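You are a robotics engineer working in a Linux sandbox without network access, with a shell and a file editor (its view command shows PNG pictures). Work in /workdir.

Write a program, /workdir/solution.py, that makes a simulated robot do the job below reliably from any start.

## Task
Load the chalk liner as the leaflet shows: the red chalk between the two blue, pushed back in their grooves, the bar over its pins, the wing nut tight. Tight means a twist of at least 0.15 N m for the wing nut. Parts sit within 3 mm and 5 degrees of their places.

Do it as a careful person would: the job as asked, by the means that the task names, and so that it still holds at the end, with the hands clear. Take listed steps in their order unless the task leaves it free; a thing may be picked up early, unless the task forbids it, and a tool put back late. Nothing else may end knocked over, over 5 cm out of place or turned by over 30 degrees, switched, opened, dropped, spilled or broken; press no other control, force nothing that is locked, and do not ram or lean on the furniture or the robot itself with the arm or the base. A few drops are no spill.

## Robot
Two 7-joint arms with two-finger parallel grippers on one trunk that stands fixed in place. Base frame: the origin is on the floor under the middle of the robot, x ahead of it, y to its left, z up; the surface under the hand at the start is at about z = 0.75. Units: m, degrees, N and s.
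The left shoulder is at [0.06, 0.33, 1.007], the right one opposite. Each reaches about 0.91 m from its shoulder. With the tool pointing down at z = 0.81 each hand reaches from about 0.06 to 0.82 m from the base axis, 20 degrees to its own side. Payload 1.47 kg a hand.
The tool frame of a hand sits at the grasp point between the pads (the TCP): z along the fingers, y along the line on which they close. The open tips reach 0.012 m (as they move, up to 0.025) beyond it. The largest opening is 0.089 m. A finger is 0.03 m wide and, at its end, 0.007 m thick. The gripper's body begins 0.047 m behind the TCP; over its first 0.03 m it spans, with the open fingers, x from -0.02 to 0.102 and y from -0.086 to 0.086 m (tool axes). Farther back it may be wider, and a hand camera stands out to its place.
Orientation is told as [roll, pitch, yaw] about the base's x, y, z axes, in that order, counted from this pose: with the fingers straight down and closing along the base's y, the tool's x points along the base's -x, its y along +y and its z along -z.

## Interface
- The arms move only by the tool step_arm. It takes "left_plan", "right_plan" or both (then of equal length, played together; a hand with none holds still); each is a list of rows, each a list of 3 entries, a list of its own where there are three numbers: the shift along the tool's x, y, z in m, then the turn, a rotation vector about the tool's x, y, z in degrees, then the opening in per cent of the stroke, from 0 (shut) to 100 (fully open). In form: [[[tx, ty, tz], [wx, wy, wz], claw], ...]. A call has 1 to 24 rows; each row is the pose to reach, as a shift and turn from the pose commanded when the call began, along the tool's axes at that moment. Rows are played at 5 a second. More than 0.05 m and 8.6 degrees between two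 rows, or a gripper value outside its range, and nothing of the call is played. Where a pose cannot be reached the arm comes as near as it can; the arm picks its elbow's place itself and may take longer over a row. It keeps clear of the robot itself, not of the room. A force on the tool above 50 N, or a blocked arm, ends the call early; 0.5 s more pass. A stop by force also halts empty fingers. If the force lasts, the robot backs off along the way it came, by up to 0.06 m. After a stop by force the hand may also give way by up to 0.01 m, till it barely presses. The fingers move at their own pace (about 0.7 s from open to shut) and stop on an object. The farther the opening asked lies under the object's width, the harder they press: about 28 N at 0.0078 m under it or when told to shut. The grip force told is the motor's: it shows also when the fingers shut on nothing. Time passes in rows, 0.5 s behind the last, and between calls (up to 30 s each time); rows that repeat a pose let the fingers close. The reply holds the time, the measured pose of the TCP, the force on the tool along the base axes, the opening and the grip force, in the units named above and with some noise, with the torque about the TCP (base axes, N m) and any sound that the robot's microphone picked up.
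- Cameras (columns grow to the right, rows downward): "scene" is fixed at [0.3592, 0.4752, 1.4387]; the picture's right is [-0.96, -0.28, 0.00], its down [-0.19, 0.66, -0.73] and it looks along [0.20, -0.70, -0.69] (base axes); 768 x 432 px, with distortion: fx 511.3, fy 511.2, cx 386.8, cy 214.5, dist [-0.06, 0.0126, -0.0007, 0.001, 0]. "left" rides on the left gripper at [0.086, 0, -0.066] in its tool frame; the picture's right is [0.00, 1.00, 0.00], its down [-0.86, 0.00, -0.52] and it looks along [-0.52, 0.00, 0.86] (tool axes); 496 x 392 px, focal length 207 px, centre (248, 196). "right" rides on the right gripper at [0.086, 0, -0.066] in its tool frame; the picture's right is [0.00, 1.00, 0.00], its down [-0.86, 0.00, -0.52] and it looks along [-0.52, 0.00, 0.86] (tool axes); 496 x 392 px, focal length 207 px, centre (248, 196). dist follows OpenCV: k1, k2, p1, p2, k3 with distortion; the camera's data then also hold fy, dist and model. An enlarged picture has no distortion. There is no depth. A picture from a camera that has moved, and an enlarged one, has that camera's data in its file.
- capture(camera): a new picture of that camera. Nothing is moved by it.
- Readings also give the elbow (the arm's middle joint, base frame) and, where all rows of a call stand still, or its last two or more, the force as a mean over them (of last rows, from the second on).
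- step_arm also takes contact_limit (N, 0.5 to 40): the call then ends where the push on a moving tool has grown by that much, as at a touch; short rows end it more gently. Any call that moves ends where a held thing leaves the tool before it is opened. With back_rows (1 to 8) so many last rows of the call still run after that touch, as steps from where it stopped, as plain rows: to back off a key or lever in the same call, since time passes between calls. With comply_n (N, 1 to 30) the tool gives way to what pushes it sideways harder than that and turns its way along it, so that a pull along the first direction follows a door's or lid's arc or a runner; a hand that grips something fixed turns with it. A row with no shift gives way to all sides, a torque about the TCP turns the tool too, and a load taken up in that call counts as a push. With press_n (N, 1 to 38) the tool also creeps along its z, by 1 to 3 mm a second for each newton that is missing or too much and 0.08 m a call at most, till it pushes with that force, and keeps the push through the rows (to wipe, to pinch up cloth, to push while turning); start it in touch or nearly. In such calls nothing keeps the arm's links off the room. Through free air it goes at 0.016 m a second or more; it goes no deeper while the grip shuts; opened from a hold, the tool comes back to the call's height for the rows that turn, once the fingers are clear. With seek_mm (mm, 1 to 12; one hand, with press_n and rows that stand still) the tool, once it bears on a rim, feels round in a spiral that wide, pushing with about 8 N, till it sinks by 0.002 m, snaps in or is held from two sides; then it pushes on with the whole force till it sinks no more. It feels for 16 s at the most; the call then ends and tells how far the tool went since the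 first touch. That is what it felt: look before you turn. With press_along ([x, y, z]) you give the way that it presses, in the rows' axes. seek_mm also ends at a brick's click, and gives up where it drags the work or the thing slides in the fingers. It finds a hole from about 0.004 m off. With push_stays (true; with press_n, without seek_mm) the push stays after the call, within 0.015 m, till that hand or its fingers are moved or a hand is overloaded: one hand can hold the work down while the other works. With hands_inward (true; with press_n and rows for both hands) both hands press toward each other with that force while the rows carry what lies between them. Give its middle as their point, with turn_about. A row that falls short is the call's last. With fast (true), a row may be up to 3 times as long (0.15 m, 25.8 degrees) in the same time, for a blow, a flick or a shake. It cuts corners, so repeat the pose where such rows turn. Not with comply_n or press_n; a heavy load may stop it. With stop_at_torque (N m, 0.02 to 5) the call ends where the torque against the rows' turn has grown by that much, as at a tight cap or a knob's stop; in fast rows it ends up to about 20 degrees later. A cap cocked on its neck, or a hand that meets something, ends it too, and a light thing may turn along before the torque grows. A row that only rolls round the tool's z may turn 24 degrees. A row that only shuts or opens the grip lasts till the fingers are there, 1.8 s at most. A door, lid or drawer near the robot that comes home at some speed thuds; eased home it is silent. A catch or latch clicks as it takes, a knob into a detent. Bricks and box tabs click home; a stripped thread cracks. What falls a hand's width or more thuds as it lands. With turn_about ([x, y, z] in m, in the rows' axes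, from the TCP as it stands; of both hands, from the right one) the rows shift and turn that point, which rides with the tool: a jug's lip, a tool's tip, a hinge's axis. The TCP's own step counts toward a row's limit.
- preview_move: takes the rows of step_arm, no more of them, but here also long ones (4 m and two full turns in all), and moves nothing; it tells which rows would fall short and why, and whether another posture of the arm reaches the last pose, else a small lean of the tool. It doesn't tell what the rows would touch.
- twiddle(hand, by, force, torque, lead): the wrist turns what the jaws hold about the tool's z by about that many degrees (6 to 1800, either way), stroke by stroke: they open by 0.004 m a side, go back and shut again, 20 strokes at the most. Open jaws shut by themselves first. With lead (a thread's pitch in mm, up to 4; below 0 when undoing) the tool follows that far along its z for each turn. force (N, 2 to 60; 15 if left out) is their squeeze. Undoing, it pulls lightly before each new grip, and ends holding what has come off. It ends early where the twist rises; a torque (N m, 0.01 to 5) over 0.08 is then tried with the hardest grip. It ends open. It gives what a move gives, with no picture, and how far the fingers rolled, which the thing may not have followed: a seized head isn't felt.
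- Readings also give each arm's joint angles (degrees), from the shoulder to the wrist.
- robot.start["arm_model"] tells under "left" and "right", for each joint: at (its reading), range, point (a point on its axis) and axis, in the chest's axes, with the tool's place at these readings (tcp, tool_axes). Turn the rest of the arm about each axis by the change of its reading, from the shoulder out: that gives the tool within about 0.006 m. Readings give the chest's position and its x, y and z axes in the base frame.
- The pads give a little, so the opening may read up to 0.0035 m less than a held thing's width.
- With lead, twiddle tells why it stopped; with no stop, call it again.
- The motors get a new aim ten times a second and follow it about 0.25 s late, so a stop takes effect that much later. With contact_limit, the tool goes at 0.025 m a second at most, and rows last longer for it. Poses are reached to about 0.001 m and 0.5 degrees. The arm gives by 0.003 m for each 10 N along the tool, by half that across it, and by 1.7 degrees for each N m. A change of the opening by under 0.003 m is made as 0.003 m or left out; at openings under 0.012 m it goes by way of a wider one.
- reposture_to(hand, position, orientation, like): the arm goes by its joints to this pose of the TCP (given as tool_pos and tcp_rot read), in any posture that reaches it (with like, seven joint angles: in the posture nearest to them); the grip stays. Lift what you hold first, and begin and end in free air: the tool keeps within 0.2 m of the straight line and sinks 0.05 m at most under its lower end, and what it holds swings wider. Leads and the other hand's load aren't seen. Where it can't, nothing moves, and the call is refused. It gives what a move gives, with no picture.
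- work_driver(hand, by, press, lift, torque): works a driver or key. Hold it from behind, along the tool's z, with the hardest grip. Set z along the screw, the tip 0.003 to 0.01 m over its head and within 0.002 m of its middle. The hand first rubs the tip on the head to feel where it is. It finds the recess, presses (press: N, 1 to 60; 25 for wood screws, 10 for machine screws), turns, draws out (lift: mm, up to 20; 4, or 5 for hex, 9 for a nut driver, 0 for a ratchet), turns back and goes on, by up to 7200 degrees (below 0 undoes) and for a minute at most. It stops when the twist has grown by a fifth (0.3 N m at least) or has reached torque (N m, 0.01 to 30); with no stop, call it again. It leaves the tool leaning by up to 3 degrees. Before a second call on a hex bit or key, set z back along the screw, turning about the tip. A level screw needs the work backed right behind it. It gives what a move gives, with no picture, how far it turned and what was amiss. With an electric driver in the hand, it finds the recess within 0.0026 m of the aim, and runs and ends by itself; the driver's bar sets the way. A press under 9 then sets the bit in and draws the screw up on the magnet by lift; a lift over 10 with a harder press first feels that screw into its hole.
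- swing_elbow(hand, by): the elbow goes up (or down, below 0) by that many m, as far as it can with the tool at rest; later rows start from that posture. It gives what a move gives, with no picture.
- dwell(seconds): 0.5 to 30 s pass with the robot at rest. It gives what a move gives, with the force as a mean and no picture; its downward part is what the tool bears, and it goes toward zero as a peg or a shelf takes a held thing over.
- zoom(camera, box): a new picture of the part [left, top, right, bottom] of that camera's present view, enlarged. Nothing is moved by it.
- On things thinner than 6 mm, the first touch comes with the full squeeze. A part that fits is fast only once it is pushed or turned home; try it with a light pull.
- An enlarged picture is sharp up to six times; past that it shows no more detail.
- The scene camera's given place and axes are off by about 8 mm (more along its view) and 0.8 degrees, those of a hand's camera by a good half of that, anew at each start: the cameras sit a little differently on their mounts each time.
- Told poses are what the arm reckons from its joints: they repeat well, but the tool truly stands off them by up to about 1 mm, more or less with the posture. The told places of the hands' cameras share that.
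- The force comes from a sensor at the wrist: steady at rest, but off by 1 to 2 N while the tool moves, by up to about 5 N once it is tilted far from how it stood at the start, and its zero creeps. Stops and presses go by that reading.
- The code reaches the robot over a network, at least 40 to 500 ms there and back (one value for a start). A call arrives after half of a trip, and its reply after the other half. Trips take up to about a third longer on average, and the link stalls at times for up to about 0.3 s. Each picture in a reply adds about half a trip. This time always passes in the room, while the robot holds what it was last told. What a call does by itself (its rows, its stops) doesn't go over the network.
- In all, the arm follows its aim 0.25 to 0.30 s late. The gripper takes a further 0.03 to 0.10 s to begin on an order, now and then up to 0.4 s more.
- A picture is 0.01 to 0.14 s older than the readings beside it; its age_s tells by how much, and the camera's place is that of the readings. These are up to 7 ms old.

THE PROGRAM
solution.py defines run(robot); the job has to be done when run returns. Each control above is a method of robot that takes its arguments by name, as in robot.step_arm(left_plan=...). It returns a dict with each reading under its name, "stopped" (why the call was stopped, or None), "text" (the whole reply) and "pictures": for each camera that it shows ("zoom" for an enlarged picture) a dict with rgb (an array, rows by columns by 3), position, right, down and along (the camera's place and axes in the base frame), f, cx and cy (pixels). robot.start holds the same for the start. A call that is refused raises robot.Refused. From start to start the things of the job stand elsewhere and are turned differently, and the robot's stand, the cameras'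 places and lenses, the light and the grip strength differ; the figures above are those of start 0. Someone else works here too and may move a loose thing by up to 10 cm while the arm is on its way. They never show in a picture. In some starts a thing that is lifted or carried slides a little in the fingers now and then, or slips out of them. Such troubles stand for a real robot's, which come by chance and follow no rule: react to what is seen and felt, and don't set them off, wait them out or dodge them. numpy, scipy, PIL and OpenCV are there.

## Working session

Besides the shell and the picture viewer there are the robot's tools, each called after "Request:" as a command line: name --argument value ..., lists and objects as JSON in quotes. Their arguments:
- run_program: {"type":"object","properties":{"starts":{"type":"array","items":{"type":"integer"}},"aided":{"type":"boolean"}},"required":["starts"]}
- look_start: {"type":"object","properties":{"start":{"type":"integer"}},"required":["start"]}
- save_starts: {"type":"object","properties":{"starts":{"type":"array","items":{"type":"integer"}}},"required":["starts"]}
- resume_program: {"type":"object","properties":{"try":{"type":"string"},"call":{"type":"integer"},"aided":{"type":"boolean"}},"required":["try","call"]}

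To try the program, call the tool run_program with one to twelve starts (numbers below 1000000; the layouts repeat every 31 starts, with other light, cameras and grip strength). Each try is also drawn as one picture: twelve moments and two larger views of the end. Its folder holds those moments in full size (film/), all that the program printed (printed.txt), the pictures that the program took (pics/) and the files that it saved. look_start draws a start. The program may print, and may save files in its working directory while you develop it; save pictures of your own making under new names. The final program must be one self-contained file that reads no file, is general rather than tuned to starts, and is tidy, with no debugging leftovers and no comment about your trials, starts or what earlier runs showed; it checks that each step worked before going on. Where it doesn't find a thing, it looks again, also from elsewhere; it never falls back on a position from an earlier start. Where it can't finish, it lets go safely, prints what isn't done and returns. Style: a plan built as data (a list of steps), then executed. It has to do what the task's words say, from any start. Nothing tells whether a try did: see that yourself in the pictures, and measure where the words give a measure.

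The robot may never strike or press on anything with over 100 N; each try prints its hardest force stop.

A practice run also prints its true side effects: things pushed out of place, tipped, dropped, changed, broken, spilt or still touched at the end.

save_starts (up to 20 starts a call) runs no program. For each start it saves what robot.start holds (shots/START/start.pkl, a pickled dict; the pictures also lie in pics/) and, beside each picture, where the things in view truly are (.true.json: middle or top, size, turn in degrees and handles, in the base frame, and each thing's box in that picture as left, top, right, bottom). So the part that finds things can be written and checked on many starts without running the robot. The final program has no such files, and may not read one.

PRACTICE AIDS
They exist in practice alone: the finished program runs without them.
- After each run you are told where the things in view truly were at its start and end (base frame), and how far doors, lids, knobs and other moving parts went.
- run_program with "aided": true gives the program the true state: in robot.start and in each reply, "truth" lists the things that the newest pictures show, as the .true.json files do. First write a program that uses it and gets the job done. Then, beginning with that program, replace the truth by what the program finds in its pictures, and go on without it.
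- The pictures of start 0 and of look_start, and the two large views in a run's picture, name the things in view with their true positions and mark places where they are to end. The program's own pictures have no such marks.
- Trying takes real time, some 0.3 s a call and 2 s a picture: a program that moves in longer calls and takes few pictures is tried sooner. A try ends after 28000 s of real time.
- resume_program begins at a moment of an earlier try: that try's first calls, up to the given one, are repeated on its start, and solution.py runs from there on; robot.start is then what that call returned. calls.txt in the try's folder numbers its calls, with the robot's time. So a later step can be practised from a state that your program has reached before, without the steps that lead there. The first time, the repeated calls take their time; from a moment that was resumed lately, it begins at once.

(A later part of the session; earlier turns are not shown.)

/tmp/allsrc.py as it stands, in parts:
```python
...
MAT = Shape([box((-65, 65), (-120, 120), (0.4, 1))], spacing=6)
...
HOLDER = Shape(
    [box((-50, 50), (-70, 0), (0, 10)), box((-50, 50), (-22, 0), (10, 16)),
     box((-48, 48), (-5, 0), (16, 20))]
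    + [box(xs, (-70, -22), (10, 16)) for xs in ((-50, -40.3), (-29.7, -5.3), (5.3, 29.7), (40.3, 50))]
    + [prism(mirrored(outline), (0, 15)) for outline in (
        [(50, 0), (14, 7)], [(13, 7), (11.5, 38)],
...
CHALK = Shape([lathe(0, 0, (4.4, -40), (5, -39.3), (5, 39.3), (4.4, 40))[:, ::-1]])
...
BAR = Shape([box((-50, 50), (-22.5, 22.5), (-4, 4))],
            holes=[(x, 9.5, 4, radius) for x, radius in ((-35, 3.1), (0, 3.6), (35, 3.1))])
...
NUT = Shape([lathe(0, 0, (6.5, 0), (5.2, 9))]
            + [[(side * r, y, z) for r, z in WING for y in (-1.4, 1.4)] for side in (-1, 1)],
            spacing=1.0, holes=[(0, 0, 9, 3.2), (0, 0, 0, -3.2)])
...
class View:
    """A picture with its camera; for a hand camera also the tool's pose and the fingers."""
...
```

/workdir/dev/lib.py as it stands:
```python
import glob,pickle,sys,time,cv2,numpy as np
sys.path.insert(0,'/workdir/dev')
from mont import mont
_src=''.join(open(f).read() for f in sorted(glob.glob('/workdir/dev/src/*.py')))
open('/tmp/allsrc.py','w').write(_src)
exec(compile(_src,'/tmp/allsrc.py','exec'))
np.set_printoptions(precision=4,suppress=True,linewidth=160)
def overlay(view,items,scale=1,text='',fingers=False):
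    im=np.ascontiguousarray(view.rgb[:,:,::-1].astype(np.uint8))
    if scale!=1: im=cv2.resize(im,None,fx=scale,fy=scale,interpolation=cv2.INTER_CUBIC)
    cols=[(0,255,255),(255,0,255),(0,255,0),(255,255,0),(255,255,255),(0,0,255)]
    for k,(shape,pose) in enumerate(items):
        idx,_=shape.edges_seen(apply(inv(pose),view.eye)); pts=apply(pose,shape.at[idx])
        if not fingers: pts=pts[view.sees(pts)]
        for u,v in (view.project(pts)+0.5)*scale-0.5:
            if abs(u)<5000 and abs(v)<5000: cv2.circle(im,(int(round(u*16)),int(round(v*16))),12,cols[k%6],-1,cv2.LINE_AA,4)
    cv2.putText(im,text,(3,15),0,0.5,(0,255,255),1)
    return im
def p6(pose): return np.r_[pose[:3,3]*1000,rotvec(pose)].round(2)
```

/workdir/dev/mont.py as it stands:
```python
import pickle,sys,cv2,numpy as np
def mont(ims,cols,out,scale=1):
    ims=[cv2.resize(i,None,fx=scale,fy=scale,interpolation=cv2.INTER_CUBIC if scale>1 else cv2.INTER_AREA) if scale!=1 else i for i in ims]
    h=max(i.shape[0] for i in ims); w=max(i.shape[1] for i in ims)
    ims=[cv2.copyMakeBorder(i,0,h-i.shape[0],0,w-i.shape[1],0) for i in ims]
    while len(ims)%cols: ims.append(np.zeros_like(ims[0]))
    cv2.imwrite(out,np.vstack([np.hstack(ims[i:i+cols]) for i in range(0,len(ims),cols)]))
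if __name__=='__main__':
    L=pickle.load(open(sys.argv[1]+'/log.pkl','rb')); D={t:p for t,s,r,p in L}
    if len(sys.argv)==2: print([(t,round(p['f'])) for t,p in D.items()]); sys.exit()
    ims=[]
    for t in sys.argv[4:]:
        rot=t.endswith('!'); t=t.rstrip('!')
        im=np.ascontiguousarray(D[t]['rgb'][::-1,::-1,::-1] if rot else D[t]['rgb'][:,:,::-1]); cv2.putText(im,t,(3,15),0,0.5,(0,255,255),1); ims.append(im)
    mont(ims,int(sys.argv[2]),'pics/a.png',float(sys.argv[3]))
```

Request:
run_program --starts '[0,21]' --aided true

```text
start 0: the program ran to its end; ended at 449 s after 342 calls; force stops 0; side effects: none; picture: runs/015_start0/film.png
truly, at the start (base frame, m): blue chalk middle [0.576, -0.285, 0.775], turned -90.0 degrees; red chalk middle [0.531, -0.285, 0.775], turned -90.0 degrees; blue chalk middle [0.621, -0.285, 0.775], turned -90.0 degrees; clamp bar middle [0.57, 0.12, 0.774], turned 180.0 degrees; wing nut middle [0.665, 0.12, 0.771], turned -90.0 degrees; liner holder middle [0.575, -0.058, 0.781], turned 180.0 degrees; liner parts board middle [0.595, -0.08, 0.764], turned -90.0 degrees
truly, at the end (base frame, m): blue chalk middle [0.541, -0.137, 0.778], turned 91.0 degrees; red chalk middle [0.576, -0.138, 0.778], turned 90.0 degrees; blue chalk middle [0.611, -0.137, 0.778], turned 90.0 degrees; clamp bar middle [0.415, -0.014, 0.754], turned 180.0 degrees; wing nut middle [0.665, 0.12, 0.771], turned -90.0 degrees; index card middle [0.66, 0.32, 0.751], turned -87.0 degrees
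truly, parts that move: stationery drawer slides from 0 (shut) to 270 (open) mm: 0 at the start, 0 to 0 on the way, 0 at the end; white-clipped folder cover turns from 0 (shut) to 182 (open) degrees: -0 at the start, -0 to -0 on the way, -0 at the end; manila folder cover turns from 0 (shut) to 182 (open) degrees: -0 at the start, -0 to -0 on the way, -0 at the end; navy folder cover turns from 0 (shut) to 182 (open) degrees: -0 at the start, -0 to -0 on the way, -0 at the end
0.2 20.9 0.1 -179.6 0.3 score ['0.91', '0.91'] w 44.9
[ 381.6] STOP right stopped in row 9 (right hand): the force on the tool changed by as much as was asked; the commanded pose now l at [414.1 -13.9 774.8] F [-0.4 -0.3  0.2] M [ 0.06 -0.09  0.01]
[ 385.6] == seat_bar ()
[ 388.1]   confirm bar #80 True best 0.97 414.2 -13.5 753.9 0.5 -0.3 -0.3
[ 388.1] pick bar right cost 0.00 tool [414.2 -13.5 775.6] z [ 0.  0. -1.] x [-1.    0.01  0.  ] held 0.0 -0.0 21.7 -0.0 179.7 -0.0
[ 390.4]   see bar #81 True score 0.93 n 234 moved [-0.  -0.9 -0.2] at 414.2 -14.4 753.7 0.1 -0.0 -0.3
[ 394.0]   see bar #82 True score 0.93 n 234 moved [0.2 0.3 0.1] at 414.4 -14.2 753.8 -0.1 -0.1 -0.3
[ 397.5]   held #83 0.2 -0.1 22.0 0.2 -179.8 0.5 score ['0.92', '0.92'] w 44.9
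[ 401.5]   see holder #84 False score 0.21 n 535 moved [0. 0. 0.] at 575.5 -74.9 763.5 0.7 -0.1 -0.0
  setback: the holder is no longer where it was
[ 401.5] == make_safe ()
[ 404.6] put_down 414.5 -14.6 754.1 0.6 -0.1 -0.3 tool z [ 0.01  0.01 -1.  ] x [-1.    0.   -0.01] wrist_at -138
[ 408.2]   held #86 0.2 -0.1 22.0 0.1 -179.7 0.6 score ['0.90', '0.90'] w 44.9
[ 411.1] STOP right stopped in row 9 (right hand): the force on the tool changed by as much as was asked; the commanded pose now l at [414.8 -14.5 775.6] F [-0.4 -0.4  0.4] M [ 0.03 -0.03  0.01]
[ 415.1] == seat_bar ()
[ 416.3]   confirm bar #87 True best 0.96 414.8 -14.8 753.8 0.5 -0.5 -0.2
[ 416.3] pick bar right cost 0.00 tool [414.8 -14.8 775.5] z [ 0.  0. -1.] x [-1.  0.  0.] held -0.0 0.0 21.7 -0.0 179.5 -0.0
[ 418.4]   see bar #88 True score 0.93 n 234 moved [-0.8  0.8  0.1] at 414.0 -14.0 753.8 0.2 -0.1 -0.0
[ 422.1]   see bar #89 True score 0.92 n 234 moved [ 0.7 -0.9 -0.1] at 414.7 -14.9 753.7 -0.0 -0.1 -0.1
[ 425.6]   held #90 -0.7 -0.1 21.3 0.1 -179.8 0.6 score ['0.92', '0.92'] w 44.9
[ 429.6]   see holder #91 False score 0.21 n 531 moved [0. 0. 0.] at 575.5 -74.9 763.5 0.7 -0.1 -0.0
  setback: the holder is no longer where it was
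[ 429.6] == make_safe ()
[ 432.6] put_down 414.5 -14.6 754.3 0.8 0.3 -0.4 tool z [-0.    0.01 -1.  ] x [-1.    0.01  0.  ] wrist_at -138
[ 436.2]   held #93 -0.7 -0.2 21.4 0.2 -179.8 0.6 score ['0.91', '0.91'] w 44.9
[ 439.1] STOP right stopped in row 9 (right hand): the force on the tool changed by as much as was asked; the commanded pose now l at [414.  -14.3 775.3] F [-0.2 -0.4  0.1] M [ 0.05 -0.03  0.01]
[ 443.1] == hands_clear ()
NOT DONE: the bar over its pins; the chalks still right back; the hands clear

start 21: the program ran to its end; ended at 557 s after 458 calls; force stops 0; side effects: none; picture: runs/015_start21/film.png
truly, at the start (base frame, m): blue chalk middle [0.726, -0.335, 0.775], turned -90.0 degrees; red chalk middle [0.681, -0.335, 0.775], turned -90.0 degrees; blue chalk middle [0.771, -0.335, 0.775], turned -90.0 degrees; clamp bar middle [0.72, 0.07, 0.774], turned 180.0 degrees; wing nut middle [0.815, 0.07, 0.771], turned -90.0 degrees
truly, at the end (base frame, m): blue chalk middle [0.703, -0.192, 0.778], turned 89.0 degrees; red chalk middle [0.738, -0.192, 0.778], turned 89.0 degrees; blue chalk middle [0.773, -0.193, 0.778], turned 89.0 degrees; clamp bar middle [0.566, -0.064, 0.754], turned 179.0 degrees; wing nut middle [0.815, 0.07, 0.771], turned -90.0 degrees
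truly, parts that move: stationery drawer slides from 0 (shut) to 270 (open) mm: 0 at the start, 0 to 0 on the way, 0 at the end; white-clipped folder cover turns from 0 (shut) to 182 (open) degrees: -0 at the start, -0 to -0 on the way, -0 at the end; manila folder cover turns from 0 (shut) to 182 (open) degrees: -0 at the start, -0 to -0 on the way, -0 at the end; navy folder cover turns from 0 (shut) to 182 (open) degrees: -0 at the start, -0 to -0 on the way, -0 at the end
ack: the holder is no longer where it was
[ 493.3] == make_safe ()
[ 496.1] put_down 565.0 -65.1 754.4 -0.2 -0.1 -1.7 tool z [ 0.01  0.   -1.  ] x [ 1.   -0.03  0.01] wrist_at 30
[ 499.6]   held #110 0.1 0.0 21.5 179.7 -0.4 0.5 score ['0.82', '0.82'] w 45.3
[ 502.5] STOP right stopped in row 9 (right hand): the force on the tool changed by as much as was asked; the commanded pose now l at [564.3 -64.3 775.7] F [0.5 0.6 1.2] M [-0.07  0.04  0.01]
[ 506.3] == seat_bar ()
[ 508.8]   confirm bar #111 True best 0.93 564.8 -64.5 754.3 0.0 0.2 -1.8
[ 508.8] pick bar right cost 0.00 tool [564.8 -64.5 776. ] z [ 0.  0. -1.] x [ 1.   -0.03  0.  ] held 0.0 -0.0 21.7 -180.0 -0.0 -0.4
[ 511.0]   see bar #112 True score 0.81 n 234 moved [-0.5  0.2 -0.3] at 564.3 -64.4 754.0 -0.1 0.3 -1.7
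[ 514.4]   see bar #113 True score 0.84 n 234 moved [-0.  -0.   0.2] at 564.3 -64.4 754.2 -0.2 0.3 -1.7
[ 517.5]   held #114 0.5 0.0 21.7 179.5 -0.2 0.8 score ['0.83', '0.83'] w 44.7
[ 519.0] STOP right stopped in row 2 (right hand): the held thing left the tool; the commanded pose is now the measured one at [563.4 -64.1 813.7] F [0.6 0.4 0.5] M [-0.06  0.09  0.01]
  setback: the right hand was stopped: stopped in row 2 (right hand): the held thing left the tool; the commanded pose is now the measured one
[ 519.0] == make_safe ()
[ 520.4] == seat_bar ()
[ 523.6]   confirm bar #116 True best 0.86 563.4 -63.7 754.4 -0.7 0.3 -1.7
[ 523.6] pick bar right cost 0.00 tool [563.4 -63.7 776.2] z [ 0.  0. -1.] x [ 1.   -0.03  0.  ] held 0.0 -0.0 21.7 180.0 0.0 0.5
[ 526.6]   see bar #117 True score 0.81 n 234 moved [-0.3  0.1 -0.3] at 563.2 -63.6 754.1 -0.3 0.2 -1.7
[ 529.9]   see bar #118 True score 0.82 n 234 moved [-0.1  0.1 -0.1] at 563.0 -63.5 754.0 -0.2 0.3 -1.7
[ 533.2]   held #119 0.3 0.0 22.2 179.8 -0.2 0.3 score ['0.82', '0.82'] w 44.7
[ 537.8]   see holder #120 False score 0.13 n 529 moved [0. 0. 0.] at 724.6 -124.5 763.6 0.1 -0.1 -1.2
  setback: the holder is no longer where it was
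[ 537.8] == make_safe ()
[ 541.5] put_down 565.0 -65.1 754.6 0.1 -0.3 -1.3 tool z [ 0.01  0.01 -1.  ] x [ 1.   -0.02  0.01] wrist_at 29
[ 544.9]   held #122 0.4 0.0 22.2 179.8 -0.2 0.3 score ['0.80', '0.80'] w 44.7
[ 547.8] STOP right stopped in row 9 (right hand): the force on the tool changed by as much as was asked; the commanded pose now l at [564.7 -64.3 776.7] F [0.6 0.5 0.8] M [-0.08  0.09  0.  ]
[ 551.6] == hands_clear ()
NOT DONE: the bar over its pins; the chalks still right back; the hands clear
```

```bash
cd /workdir; head -c 9000 runs/015_start21/printed.txt | cut -c1-190
```

```text
[   0.0] == find_board ()
done: find the board
[   0.0] == prepare ('left',)
[  31.0] STOP left stopped in row 11 (left hand): the force on the tool changed by as much as was asked; the commanded pose now l at [ 577.5 -124.1  774.1] F [ 0.3 -0.1  0.8] M [ 0.   -0.01 
done: calibrate the left hand
[  32.1] == prepare ('right',)
[  81.8] STOP right stopped in row 12 (right hand): the force on the tool changed by as much as was asked; the commanded pose now  at [ 574.3 -123.8  774.5] F [-0.3  0.5  1. ] M [-0.17 -0.06
done: calibrate the right hand
[  82.8] == seat_chalk (2,)
[  85.8]   confirm blue chalk #8 True best 0.83 770.3 -336.1 775.5 0.3 -0.3 89.7
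[  85.8] pick blue chalk right cost 0.40 tool [ 770.4 -308.1  797.5] z [ 0.  0. -1.] x [-0. -1.  0.] held 28.0 0.0 22.0 0.0 179.6 -0.0
[  88.8]   see blue chalk #9 True score 0.87 n 136 moved [-0.   0.8  0. ] at 770.2 -335.3 775.5 0.4 -0.4 89.9
[  91.3]   see blue chalk #10 True score 0.89 n 132 moved [0.2 0.1 0. ] at 770.5 -335.2 775.5 0.2 -0.2 90.0
[  94.1]   held #11 27.2 0.1 23.2 -0.1 179.8 0.0 score ['0.78', '0.78'] w 9.6
[ 101.1]   see holder #12 True score 0.52 n 632 moved [1.7 0.9 0.3] at 725.2 -125.6 763.8 -0.7 -0.3 -0.1
[ 101.1]   held #12 27.5 0.2 23.2 -0.4 -178.9 -0.0 score ['0.74', '0.75'] w 9.6
[ 104.1]   see holder #13 True score 0.54 n 603 moved [-0.   0.3 -0.1] at 725.1 -125.3 763.6 -0.5 -0.2 -0.0
[ 104.1]   held #13 27.5 0.2 23.0 -0.4 -179.4 -0.0 score ['0.76', '0.76'] w 9.6
[ 108.8] STOP right stopped in row 5 (right hand): the force on the tool changed by as much as was asked; the commanded pose now l at [ 759.8 -219.1  804. ] F [-0.3  0.4  0.6] M [-0.06 -0.03
[ 108.8]   lower ended 0.6 above
[ 108.8]   see holder #14 True score 0.59 n 619 moved [-0.1 -0.   0.1] at 725.0 -125.3 763.7 -0.4 0.2 -0.0
[ 108.8]   held #14 27.6 0.2 22.6 -0.6 -179.1 -0.0 score ['0.71', '0.71'] w 9.6
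[ 108.8]   on_holder blue chalk [ 0.12 -4.68  1.88] 0.4
[ 113.2]   on_holder blue chalk [-0.29  0.08  1.96] 0.3
[ 115.7]   see holder #15 True score 0.62 n 611 moved [-0.   0.2 -0.2] at 725.0 -125.1 763.5 -0.0 -0.2 -0.1
[ 115.7]   see blue chalk #15 True score 0.86 n 128 moved [-0.4  0.3 -0.2] at 759.4 -186.8 780.8 -0.5 -0.5 -90.7
[ 115.7]   on_holder blue chalk [-0.44  0.34  2.1 ] 0.9
  setback: the blue chalk does not lie in its groove
[ 115.7] == make_safe ()
[ 115.7] == seat_chalk (2,)
[ 115.7]   on_holder blue chalk [-0.44  0.34  2.1 ] 0.9
[ 117.2]   see holder #16 True score 0.66 n 642 moved [-0.1 -0.2 -0.1] at 724.9 -125.4 763.4 -0.1 -0.2 -0.1
[ 117.2]   see blue chalk #16 True score 0.81 n 126 moved [-0.2 -0.5 -0.3] at 759.3 -187.3 780.5 -0.5 -0.5 -90.9
[ 117.2]   on_holder blue chalk [-0.5   0.03  1.85] 1.0
done: a blue chalk back in the far groove
[ 117.2] == seat_chalk (1,)
[ 120.6]   confirm red chalk #18 True best 0.85 680.9 -335.1 775.3 -0.4 0.4 89.9
[ 120.6] pick red chalk right cost 0.40 tool [ 680.9 -307.1  796.9] z [ 0.  0. -1.] x [-0. -1.  0.] held 28.0 0.0 21.5 -0.0 -179.5 -0.0
[ 128.9]   see red chalk #19 True score 0.87 n 136 moved [-0.  -0.1  0. ] at 680.8 -335.1 775.4 0.3 -0.3 90.0
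[ 132.3]   see red chalk #20 True score 0.85 n 133 moved [-0.2  0.1 -0. ] at 680.7 -335.0 775.3 0.3 -0.3 90.0
[ 135.0]   held #21 27.8 0.1 24.0 -0.0 179.7 0.0 score ['0.73', '0.73'] w 9.6
[ 142.6]   see holder #22 True score 0.53 n 612 moved [0.4 0.2 0. ] at 725.3 -125.2 763.4 0.1 -0.4 -0.2
[ 142.6]   held #22 27.9 0.2 24.0 0.1 179.9 -0.0 score ['0.73', '0.72'] w 9.6
[ 145.4]   see holder #23 True score 0.60 n 577 moved [ 0.  -0.1  0.1] at 725.3 -125.3 763.5 0.1 -0.2 -0.2
[ 145.4]   held #23 27.9 0.2 23.9 -0.1 -179.9 -0.0 score ['0.71', '0.71'] w 9.6
[ 148.8]   lower ended 0.2 above
[ 148.8]   see holder #24 True score 0.58 n 599 moved [-0.1  0.4  0.2] at 725.1 -124.8 763.7 -0.0 -0.2 -0.1
[ 148.8]   held #24 27.8 0.1 24.3 0.2 179.7 -0.0 score ['0.76', '0.75'] w 9.3
[ 148.8]   on_holder red chalk [-0.27 -5.11 -0.01] 0.1
[ 153.0]   on_holder red chalk [ 0.37 -0.21  0.39] 0.1
[ 155.4]   see holder #25 True score 0.62 n 601 moved [-0.1  0.1 -0.2] at 725.0 -124.7 763.5 0.5 -0.2 -0.1
[ 155.4]   see red chalk #25 True score 0.82 n 112 moved [-0.   0.4 -0. ] at 725.3 -186.6 779.1 -0.5 -0.5 -90.6
[ 155.4]   on_holder red chalk [0.46 0.23 1.12] 1.2
done: the red chalk back in the middle groove
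[ 155.4] == seat_chalk (0,)
[ 158.0]   confirm blue chalk #26 True best 0.86 726.3 -334.9 774.9 -0.4 0.4 90.0
[ 158.0] pick blue chalk right cost 0.40 tool [ 726.3 -306.9  796.5] z [ 0.  0. -1.] x [-0. -1.  0.] held 28.0 0.0 21.5 -0.0 -179.5 -0.0
[ 166.1]   see blue chalk #27 True score 0.85 n 136 moved [-0.6 -0.   0.1] at 725.7 -334.9 775.1 0.7 -0.7 90.0
[ 169.4]   see blue chalk #28 True score 0.88 n 132 moved [-0.  -0.1  0.1] at 725.7 -335.0 775.2 0.4 -0.4 90.0
  setback: the fingers did not shut on the blue chalk
[ 171.6] == make_safe ()
[ 172.9] == seat_chalk (0,)
[ 175.8]   confirm blue chalk #29 True best 0.81 726.1 -335.5 775.3 0.9 -0.9 89.9
[ 175.8] pick blue chalk right cost 0.40 tool [ 726.2 -307.5  797.6] z [ 0.  0. -1.] x [-0. -1.  0.] held 28.0 0.0 22.3 0.0 178.9 -0.0
[ 178.6]   see blue chalk #30 True score 0.88 n 136 moved [0.  1.6 0. ] at 726.2 -333.9 775.3 0.4 -0.4 90.2
[ 181.1]   see blue chalk #31 True score 0.88 n 133 moved [ 0.1 -1.3  0.1] at 726.3 -335.2 775.4 0.5 -0.5 90.1
[ 183.8]   held #32 29.0 0.1 23.1 -0.0 180.0 0.0 score ['0.81', '0.79'] w 9.6
[ 191.4]   see holder #33 True score 0.55 n 567 moved [0.4 0.1 0.1] at 725.5 -124.6 763.6 0.1 -0.1 -0.2
[ 191.4]   held #33 29.2 0.3 22.9 -0.4 -179.2 -0.0 score ['0.82', '0.82'] w 9.6
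[ 193.5]   see holder #34 True score 0.55 n 555 moved [ 0.1 -0.7  0.4] at 725.6 -125.3 764.0 -0.8 -0.5 -0.3
[ 193.5]   held #34 29.3 0.2 22.6 -0.4 -179.3 -0.0 score ['0.82', '0.81'] w 9.6
[ 196.6] STOP right stopped in row 5 (right hand): the force on the tool changed by as much as was asked; the commanded pose now l at [ 690.  -220.7  803.6] F [-0.2  0.5  0.4] M [-0.09 -0.04
[ 196.6]   lower ended 0.2 above
[ 196.6]   see holder #35 True score 0.53 n 541 moved [-0.1  0.5 -0.2] at 725.5 -124.8 763.7 0.1 -0.0 -0.1
[ 196.6]   held #35 29.4 0.2 22.0 -0.6 -178.6 -0.0 score ['0.77', '0.76'] w 9.6
[ 196.6]   on_holder blue chalk [ 0.24 -4.95  2.34] 0.2
[ 200.6]   on_holder blue chalk [0.23 0.21 2.39] 0.1
[ 203.2]   see holder #36 True score 0.62 n 588 moved [ 0.1 -0.3 -0.2] at 725.5 -125.1 763.5 0.1 -0.3 -0.3
[ 203.2]   see blue chalk #36 True score 0.81 n 129 moved [-0.3  0.2  0.2] at 690.3 -186.4 781.3 0.2 0.2 -90.5
[ 203.2]   on_holder blue chalk [0.12 0.59 3.07] 0.2
  setback: the blue chalk does not lie in its groove
[ 203.2] == make_safe ()
[ 203.2] == seat_chalk (0,)
[ 203.2]   on_holder blue chalk [0.12 0.59 3.07] 0.2
[ 204.7]   see holder #37 True score 0.64 n 625 moved [-0.2  0.1  0. ] at 725.4 -125.0 763.6 -0.2 -0.5 -0.3
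[ 204.7]   see blue chalk #37 True score 0.81 n 131 moved [-0.4 -0.2  0.2] at 689.9 -186.5 781.4 0.4 0.4 -90.5
[ 204.7]   on_holder blue chalk [-0.02  0.16  2.95] 0.8
[ 206.2]   confirm blue chalk #38 True best 0.81 689.3 -186.8 781.3 0.9 0.9 -90.2
[ 206.2] pick blue chalk right cost 0.00 tool [ 689.2 -214.8  799.6] z [ 0.  0. -1.] x [0. 1. 0.] held 28.0 0.0 18.3 0.0 -178.9 0.0
[ 209.6]   see blue chalk #39 True score 0.82 n 129 moved [0.4 1.  0. ] at 689.7 -185.7 781.3 0.3 0.3 -90.3
[ 213.8]   see blue chalk #40 True score 0.80 n 122 moved [-0.2  0.3 -0.1] at 689.5 -185.5 781.3 0.7 0.7 -90.3
[ 216.6]   held #41 27.4 0.2 21.1 -0.2 -179.7 -0.0 score ['0.83', '0.84'] w 9.9
[ 217.5]   see holder #42 True score 0.53 n 526 moved [-0.   0.2  0. ] at 725.3 -124.8 763.6 0.2 -0.2 -0.4
[ 217.5]   held #42 27.1 0.3 21.8 -0.3 -179.0 -0.0 score ['0.81', '0.81'] w 9.9
[ 219.6]   see holder #43 True score 0.54 n 558 moved [ 0.2 -0.6  0.5] at 725.6 -125.3 764.1 -0.9 -0.4 -0.4
[ 219.6]   held #43 27.5 0.2 21.0 -0.3 -179.4 -0.0 score ['0.80', '0.80'] w 9.9
[ 223.0]   lower ended 0.2 above
[ 223.0]   see holder #44 True score 0.54 n 507 moved [-0.1  0.6 -0.4] at 725.4 -124.7 763.7 0.4 -0.1 -0.4
[ 223.0]   held #44 28.0 0.1 19.8 -0.8 -178.3 -0.0 score ['0.71', '0.71'] w 9.9
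[ 223.0]   on_holder blue chalk [ 0.06 -4.64  3.6 ] 0.1
[ 227.1]   on_holder blue chalk [-0.48  0.66  3.76] 0.1
[ 229.8]   see holder #45 True score 0.62 n 590 moved [ 0.   0.3 -0. ] at 725.4 -124.4 763.7 0.2 -0.4 -0.4
[ 229.8]   see blue chalk #45 True score 0.77 n 134 moved [ 0.2  0.1 -0.1] at 689.7 -185.8 781.9 1.0 1.0 -91.2
[ 229.8]   on_holder blue chalk [-0.15  0.39  3.65] 1.3
  setback: the blue chalk does not lie in its groove
[ 229.8] == make_safe ()
[ 229.8] == seat_chalk (0,)
[ 229.8]   on_holder blue chalk [-0.15  0.39  3.65] 1.3
[ 230.9]   see holder #46 True score 0.64 n 618 moved [-0.1 -0.2  0. ] at 725.3 -124.6 763.7 -0.1 -0.3 -0.4
[ 230.9]   see blue chalk #46 True score 0.78 n 134 moved [-0.1 -0.4  0.1] at 689.6 -186.2 781.9 1.3 1.3 -91.2
[ 230.9]   on_holder blue chalk [-0.16  0.1   3.34] 1.9
[ 232.8]   confirm blue chalk #47 True best 0.78 688
```

```bash
cd /workdir; cat > dev/show.py <<'E'
# show.py RUN cols scale n n n ... : logged pictures with the best fit of each shape drawn in
import sys; sys.path.insert(0,'/workdir/dev')
from lib import *
SH=dict(HOLDER=HOLDER,CHALK=CHALK,BAR=BAR,NUT=NUT,MAT=MAT)
def load(run): return pickle.load(open(f'/workdir/runs/{run}/log.pkl','rb'))
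def getview(e):
    pic=dict(e['pic']); pic['rgb']=cv2.imdecode(pic['jpg'],1); return View(pic,e['mount'],e['w'])
if __name__=='__main__':
    L=load(sys.argv[1]); ims=[]
    for a in sys.argv[4:]:
        raw=a.endswith('r'); n=int(a.rstrip('r')); e=L[n]; best={}
        for f in e['fits']:
            key=f[0] if f[0]!='CHALK' else ('CHALK',tuple((f[1][:2,3]*50).round()))
            if key not in best or f[4]>best[key][4]: best[key]=f
        items=[] if raw else [(SH[f[0]],f[3]) for f in best.values()]
        ims.append(overlay(getview(e),items,float(sys.argv[3]),f"#{n} t{e['t']:.0f} {e['side']} "+' '.join('%s %.2f'%(f[0][:3],f[4]) for f in best.values())))
    mont(ims,int(sys.argv[2]),'/workdir/pics/a.png')
E
grep -n "see holder\|setback" runs/015_start21/printed.txt | cut -c1-150 | head -24; rm -f pics/a.png; python3 dev/show.py 015_start0 3 1.2 12 13 14 15 84 85
```

```text
15:[ 101.1]   see holder #12 True score 0.52 n 632 moved [1.7 0.9 0.3] at 725.2 -125.6 763.8 -0.7 -0.3 -0.1
17:[ 104.1]   see holder #13 True score 0.54 n 603 moved [-0.   0.3 -0.1] at 725.1 -125.3 763.6 -0.5 -0.2 -0.0
21:[ 108.8]   see holder #14 True score 0.59 n 619 moved [-0.1 -0.   0.1] at 725.0 -125.3 763.7 -0.4 0.2 -0.0
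25:[ 115.7]   see holder #15 True score 0.62 n 611 moved [-0.   0.2 -0.2] at 725.0 -125.1 763.5 -0.0 -0.2 -0.1
28:  setback: the blue chalk does not lie in its groove
32:[ 117.2]   see holder #16 True score 0.66 n 642 moved [-0.1 -0.2 -0.1] at 724.9 -125.4 763.4 -0.1 -0.2 -0.1
42:[ 142.6]   see holder #22 True score 0.53 n 612 moved [0.4 0.2 0. ] at 725.3 -125.2 763.4 0.1 -0.4 -0.2
44:[ 145.4]   see holder #23 True score 0.60 n 577 moved [ 0.  -0.1  0.1] at 725.3 -125.3 763.5 0.1 -0.2 -0.2
47:[ 148.8]   see holder #24 True score 0.58 n 599 moved [-0.1  0.4  0.2] at 725.1 -124.8 763.7 -0.0 -0.2 -0.1
51:[ 155.4]   see holder #25 True score 0.62 n 601 moved [-0.1  0.1 -0.2] at 725.0 -124.7 763.5 0.5 -0.2 -0.1
60:  setback: the fingers did not shut on the blue chalk
68:[ 191.4]   see holder #33 True score 0.55 n 567 moved [0.4 0.1 0.1] at 725.5 -124.6 763.6 0.1 -0.1 -0.2
70:[ 193.5]   see holder #34 True score 0.55 n 555 moved [ 0.1 -0.7  0.4] at 725.6 -125.3 764.0 -0.8 -0.5 -0.3
74:[ 196.6]   see holder #35 True score 0.53 n 541 moved [-0.1  0.5 -0.2] at 725.5 -124.8 763.7 0.1 -0.0 -0.1
78:[ 203.2]   see holder #36 True score 0.62 n 588 moved [ 0.1 -0.3 -0.2] at 725.5 -125.1 763.5 0.1 -0.3 -0.3
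81:  setback: the blue chalk does not lie in its groove
85:[ 204.7]   see holder #37 True score 0.64 n 625 moved [-0.2  0.1  0. ] at 725.4 -125.0 763.6 -0.2 -0.5 -0.3
93:[ 217.5]   see holder #42 True score 0.53 n 526 moved [-0.   0.2  0. ] at 725.3 -124.8 763.6 0.2 -0.2 -0.4
95:[ 219.6]   see holder #43 True score 0.54 n 558 moved [ 0.2 -0.6  0.5] at 725.6 -125.3 764.1 -0.9 -0.4 -0.4
98:[ 223.0]   see holder #44 True score 0.54 n 507 moved [-0.1  0.6 -0.4] at 725.4 -124.7 763.7 0.4 -0.1 -0.4
102:[ 229.8]   see holder #45 True score 0.62 n 590 moved [ 0.   0.3 -0. ] at 725.4 -124.4 763.7 0.2 -0.4 -0.4
105:  setback: the blue chalk does not lie in its groove
109:[ 230.9]   see holder #46 True score 0.64 n 618 moved [-0.1 -0.2  0. ] at 725.3 -124.6 763.7 -0.1 -0.3 -0.4
117:[ 243.1]   see holder #51 True score 0.54 n 552 moved [-0.1 -0.5  0.5] at 725.3 -125.1 764.2 -0.9 -0.9 -0.7
```

View /workdir/pics/a.png

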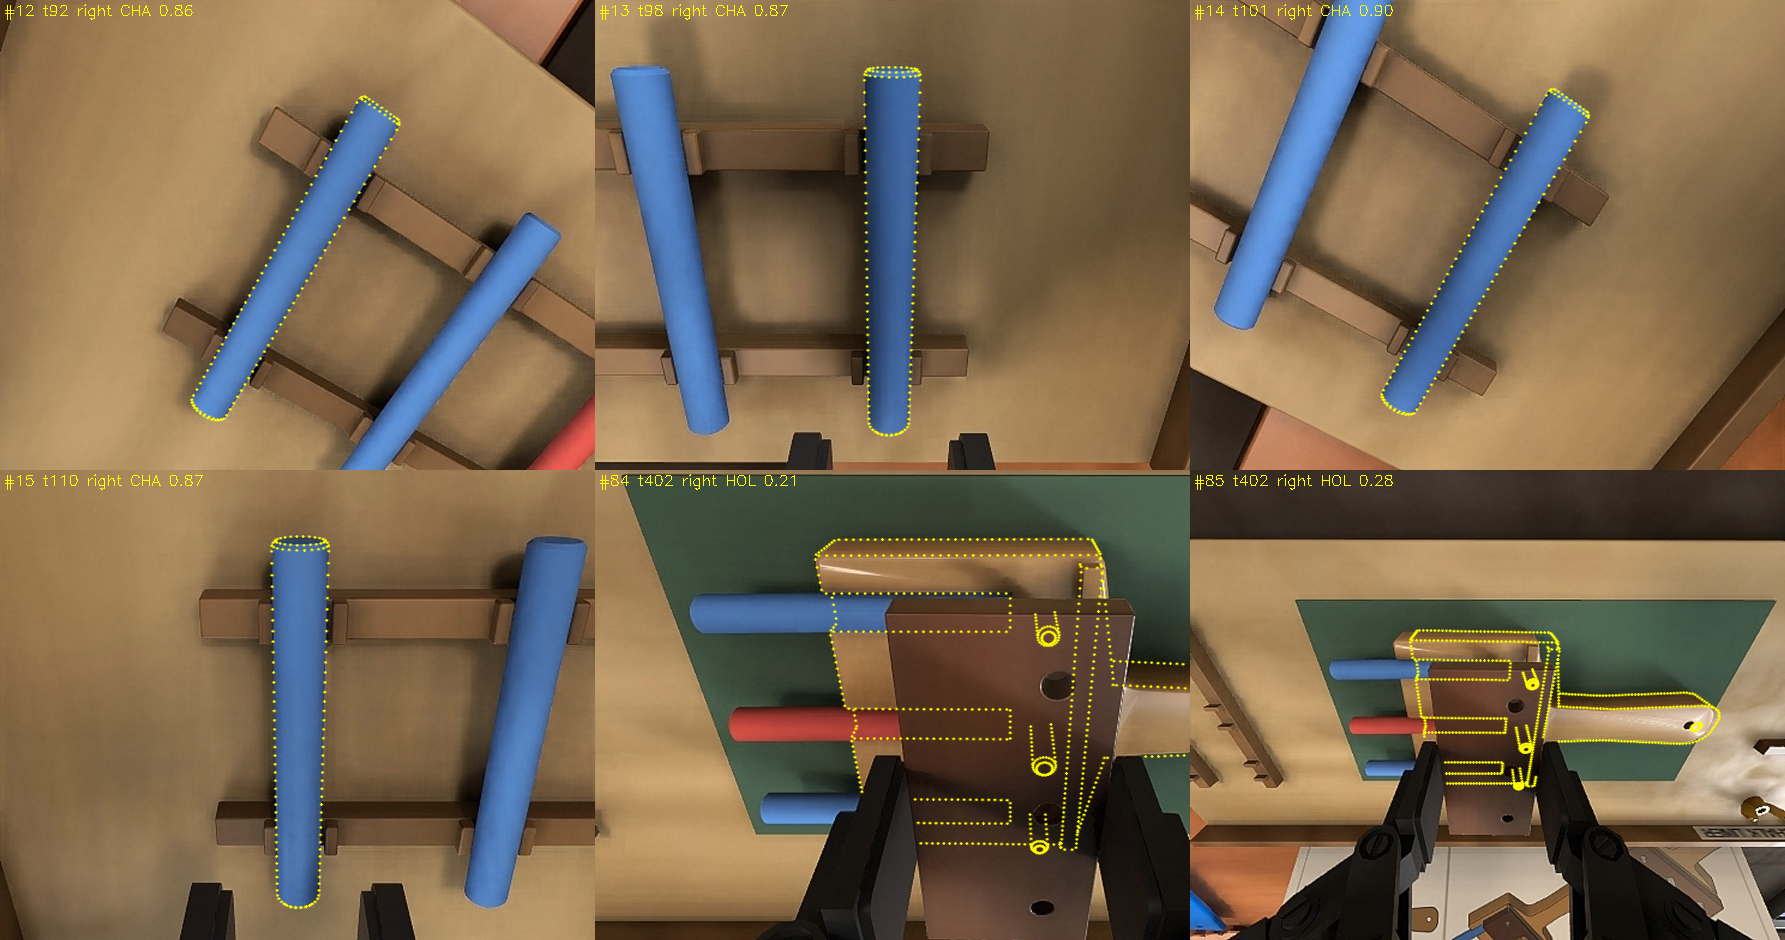

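```bash
cd /workdir; rm -f pics/a.png; python3 dev/show.py 015_start21 2 2 45 45r 44 44r; grep -n "see holder\|setback\|STOP" runs/015_start21/printed.txt | cut -c1-170 | sed -n 30,60p
```

```text
121:[ 250.3] STOP right stopped in row 5 (right hand): the force on the tool changed by as much as was asked; the commanded pose now l at [ 688.1 -218.9  802.6] F [0.1 0.
123:[ 250.3]   see holder #53 True score 0.56 n 532 moved [-0.2 -0.  -0.1] at 725.0 -125.1 764.0 -0.5 -0.2 -1.1
127:[ 257.2]   see holder #54 True score 0.62 n 576 moved [ 0.1  0.6 -0.3] at 725.1 -124.5 763.7 0.1 -0.2 -0.9
130:  setback: the blue chalk does not lie in its groove
134:[ 258.4]   see holder #55 True score 0.63 n 595 moved [-0.2 -0.2 -0.1] at 724.9 -124.8 763.6 0.1 -0.2 -0.8
142:[ 269.4]   see holder #60 True score 0.55 n 525 moved [ 0.2 -0.2  0. ] at 725.1 -124.9 763.6 0.2 -0.1 -0.9
144:[ 270.7]   see holder #61 True score 0.55 n 524 moved [ 0.2 -0.3  0.3] at 725.3 -125.2 763.9 -0.7 -0.7 -1.0
147:[ 273.4]   see holder #62 True score 0.55 n 528 moved [-0.3  0.  -0. ] at 724.9 -125.2 763.9 -0.5 -0.3 -1.1
151:[ 279.9]   see holder #63 True score 0.64 n 604 moved [-0.4  0.7 -0.3] at 724.6 -124.5 763.6 0.1 -0.1 -1.2
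163:[ 308.8] STOP left stopped in row 10 (left hand): the force on the tool changed by as much as was asked; the commanded pose now l at [564.9 -64.7 775. ] F [-0.1  0.2 
169:[ 334.9]   see holder #73 False score 0.17 n 508 moved [0. 0. 0.] at 724.6 -124.5 763.6 0.1 -0.1 -1.2
170:  setback: the holder is no longer where it was
174:[ 344.6] STOP right stopped in row 9 (right hand): the force on the tool changed by as much as was asked; the commanded pose now l at [565.  -64.7 775.5] F [0.  0.2 0
181:[ 363.5] STOP right stopped in row 3 (right hand): the held thing left the tool; the commanded pose is now the measured one at [601.5 -90.3 820. ] F [-0.1  0.8  0.4] 
182:  setback: the right hand was stopped: stopped in row 3 (right hand): the held thing left the tool; the commanded pose is now the measured one
190:[ 384.4]   see holder #85 False score 0.12 n 550 moved [0. 0. 0.] at 724.6 -124.5 763.6 0.1 -0.1 -1.2
191:  setback: the holder is no longer where it was
195:[ 393.5] STOP right stopped in row 9 (right hand): the force on the tool changed by as much as was asked; the commanded pose now l at [564.9 -63.9 776.5] F [-0.1  0.8
202:[ 411.3] STOP right stopped in row 10 (right hand): the held thing left the tool; the commanded pose is now the measured one at [ 724.  -147.9  831.8] F [0.5 0.6 0.5]
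203:  setback: the right hand was stopped: stopped in row 10 (right hand): the held thing left the tool; the commanded pose is now the measured one
209:[ 433.4] STOP right stopped in row 13 (right hand): the force on the tool changed by as much as was asked; the commanded pose now  at [ 721.2 -152.5  830.6] F [0.3 0.
213:[ 452.0] STOP right stopped in row 4 (right hand): the force on the tool changed by as much as was asked; the commanded pose now l at [ 677.5 -158.9  811.8] F [0.2 0.
214:  setback: the fingers met something on their way to the bar
224:[ 471.1] STOP right stopped in row 9 (right hand): the force on the tool changed by as much as was asked; the commanded pose now l at [566.5 -64.8 778.5] F [0.5 0.6 1
230:[ 493.3]   see holder #108 False score 0.13 n 533 moved [0. 0. 0.] at 724.6 -124.5 763.6 0.1 -0.1 -1.2
231:  setback: the holder is no longer where it was
235:[ 502.5] STOP right stopped in row 9 (right hand): the force on the tool changed by as much as was asked; the commanded pose now l at [564.3 -64.3 775.7] F [0.5 0.6 1
242:[ 519.0] STOP right stopped in row 2 (right hand): the held thing left the tool; the commanded pose is now the measured one at [563.4 -64.1 813.7] F [0.6 0.4 0.5] M [
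243:  setback: the right hand was stopped: stopped in row 2 (right hand): the held thing left the tool; the commanded pose is now the measured one
251:[ 537.8]   see holder #120 False score 0.13 n 529 moved [0. 0. 0.] at 724.6 -124.5 763.6 0.1 -0.1 -1.2
252:  setback: the holder is no longer where it was
```

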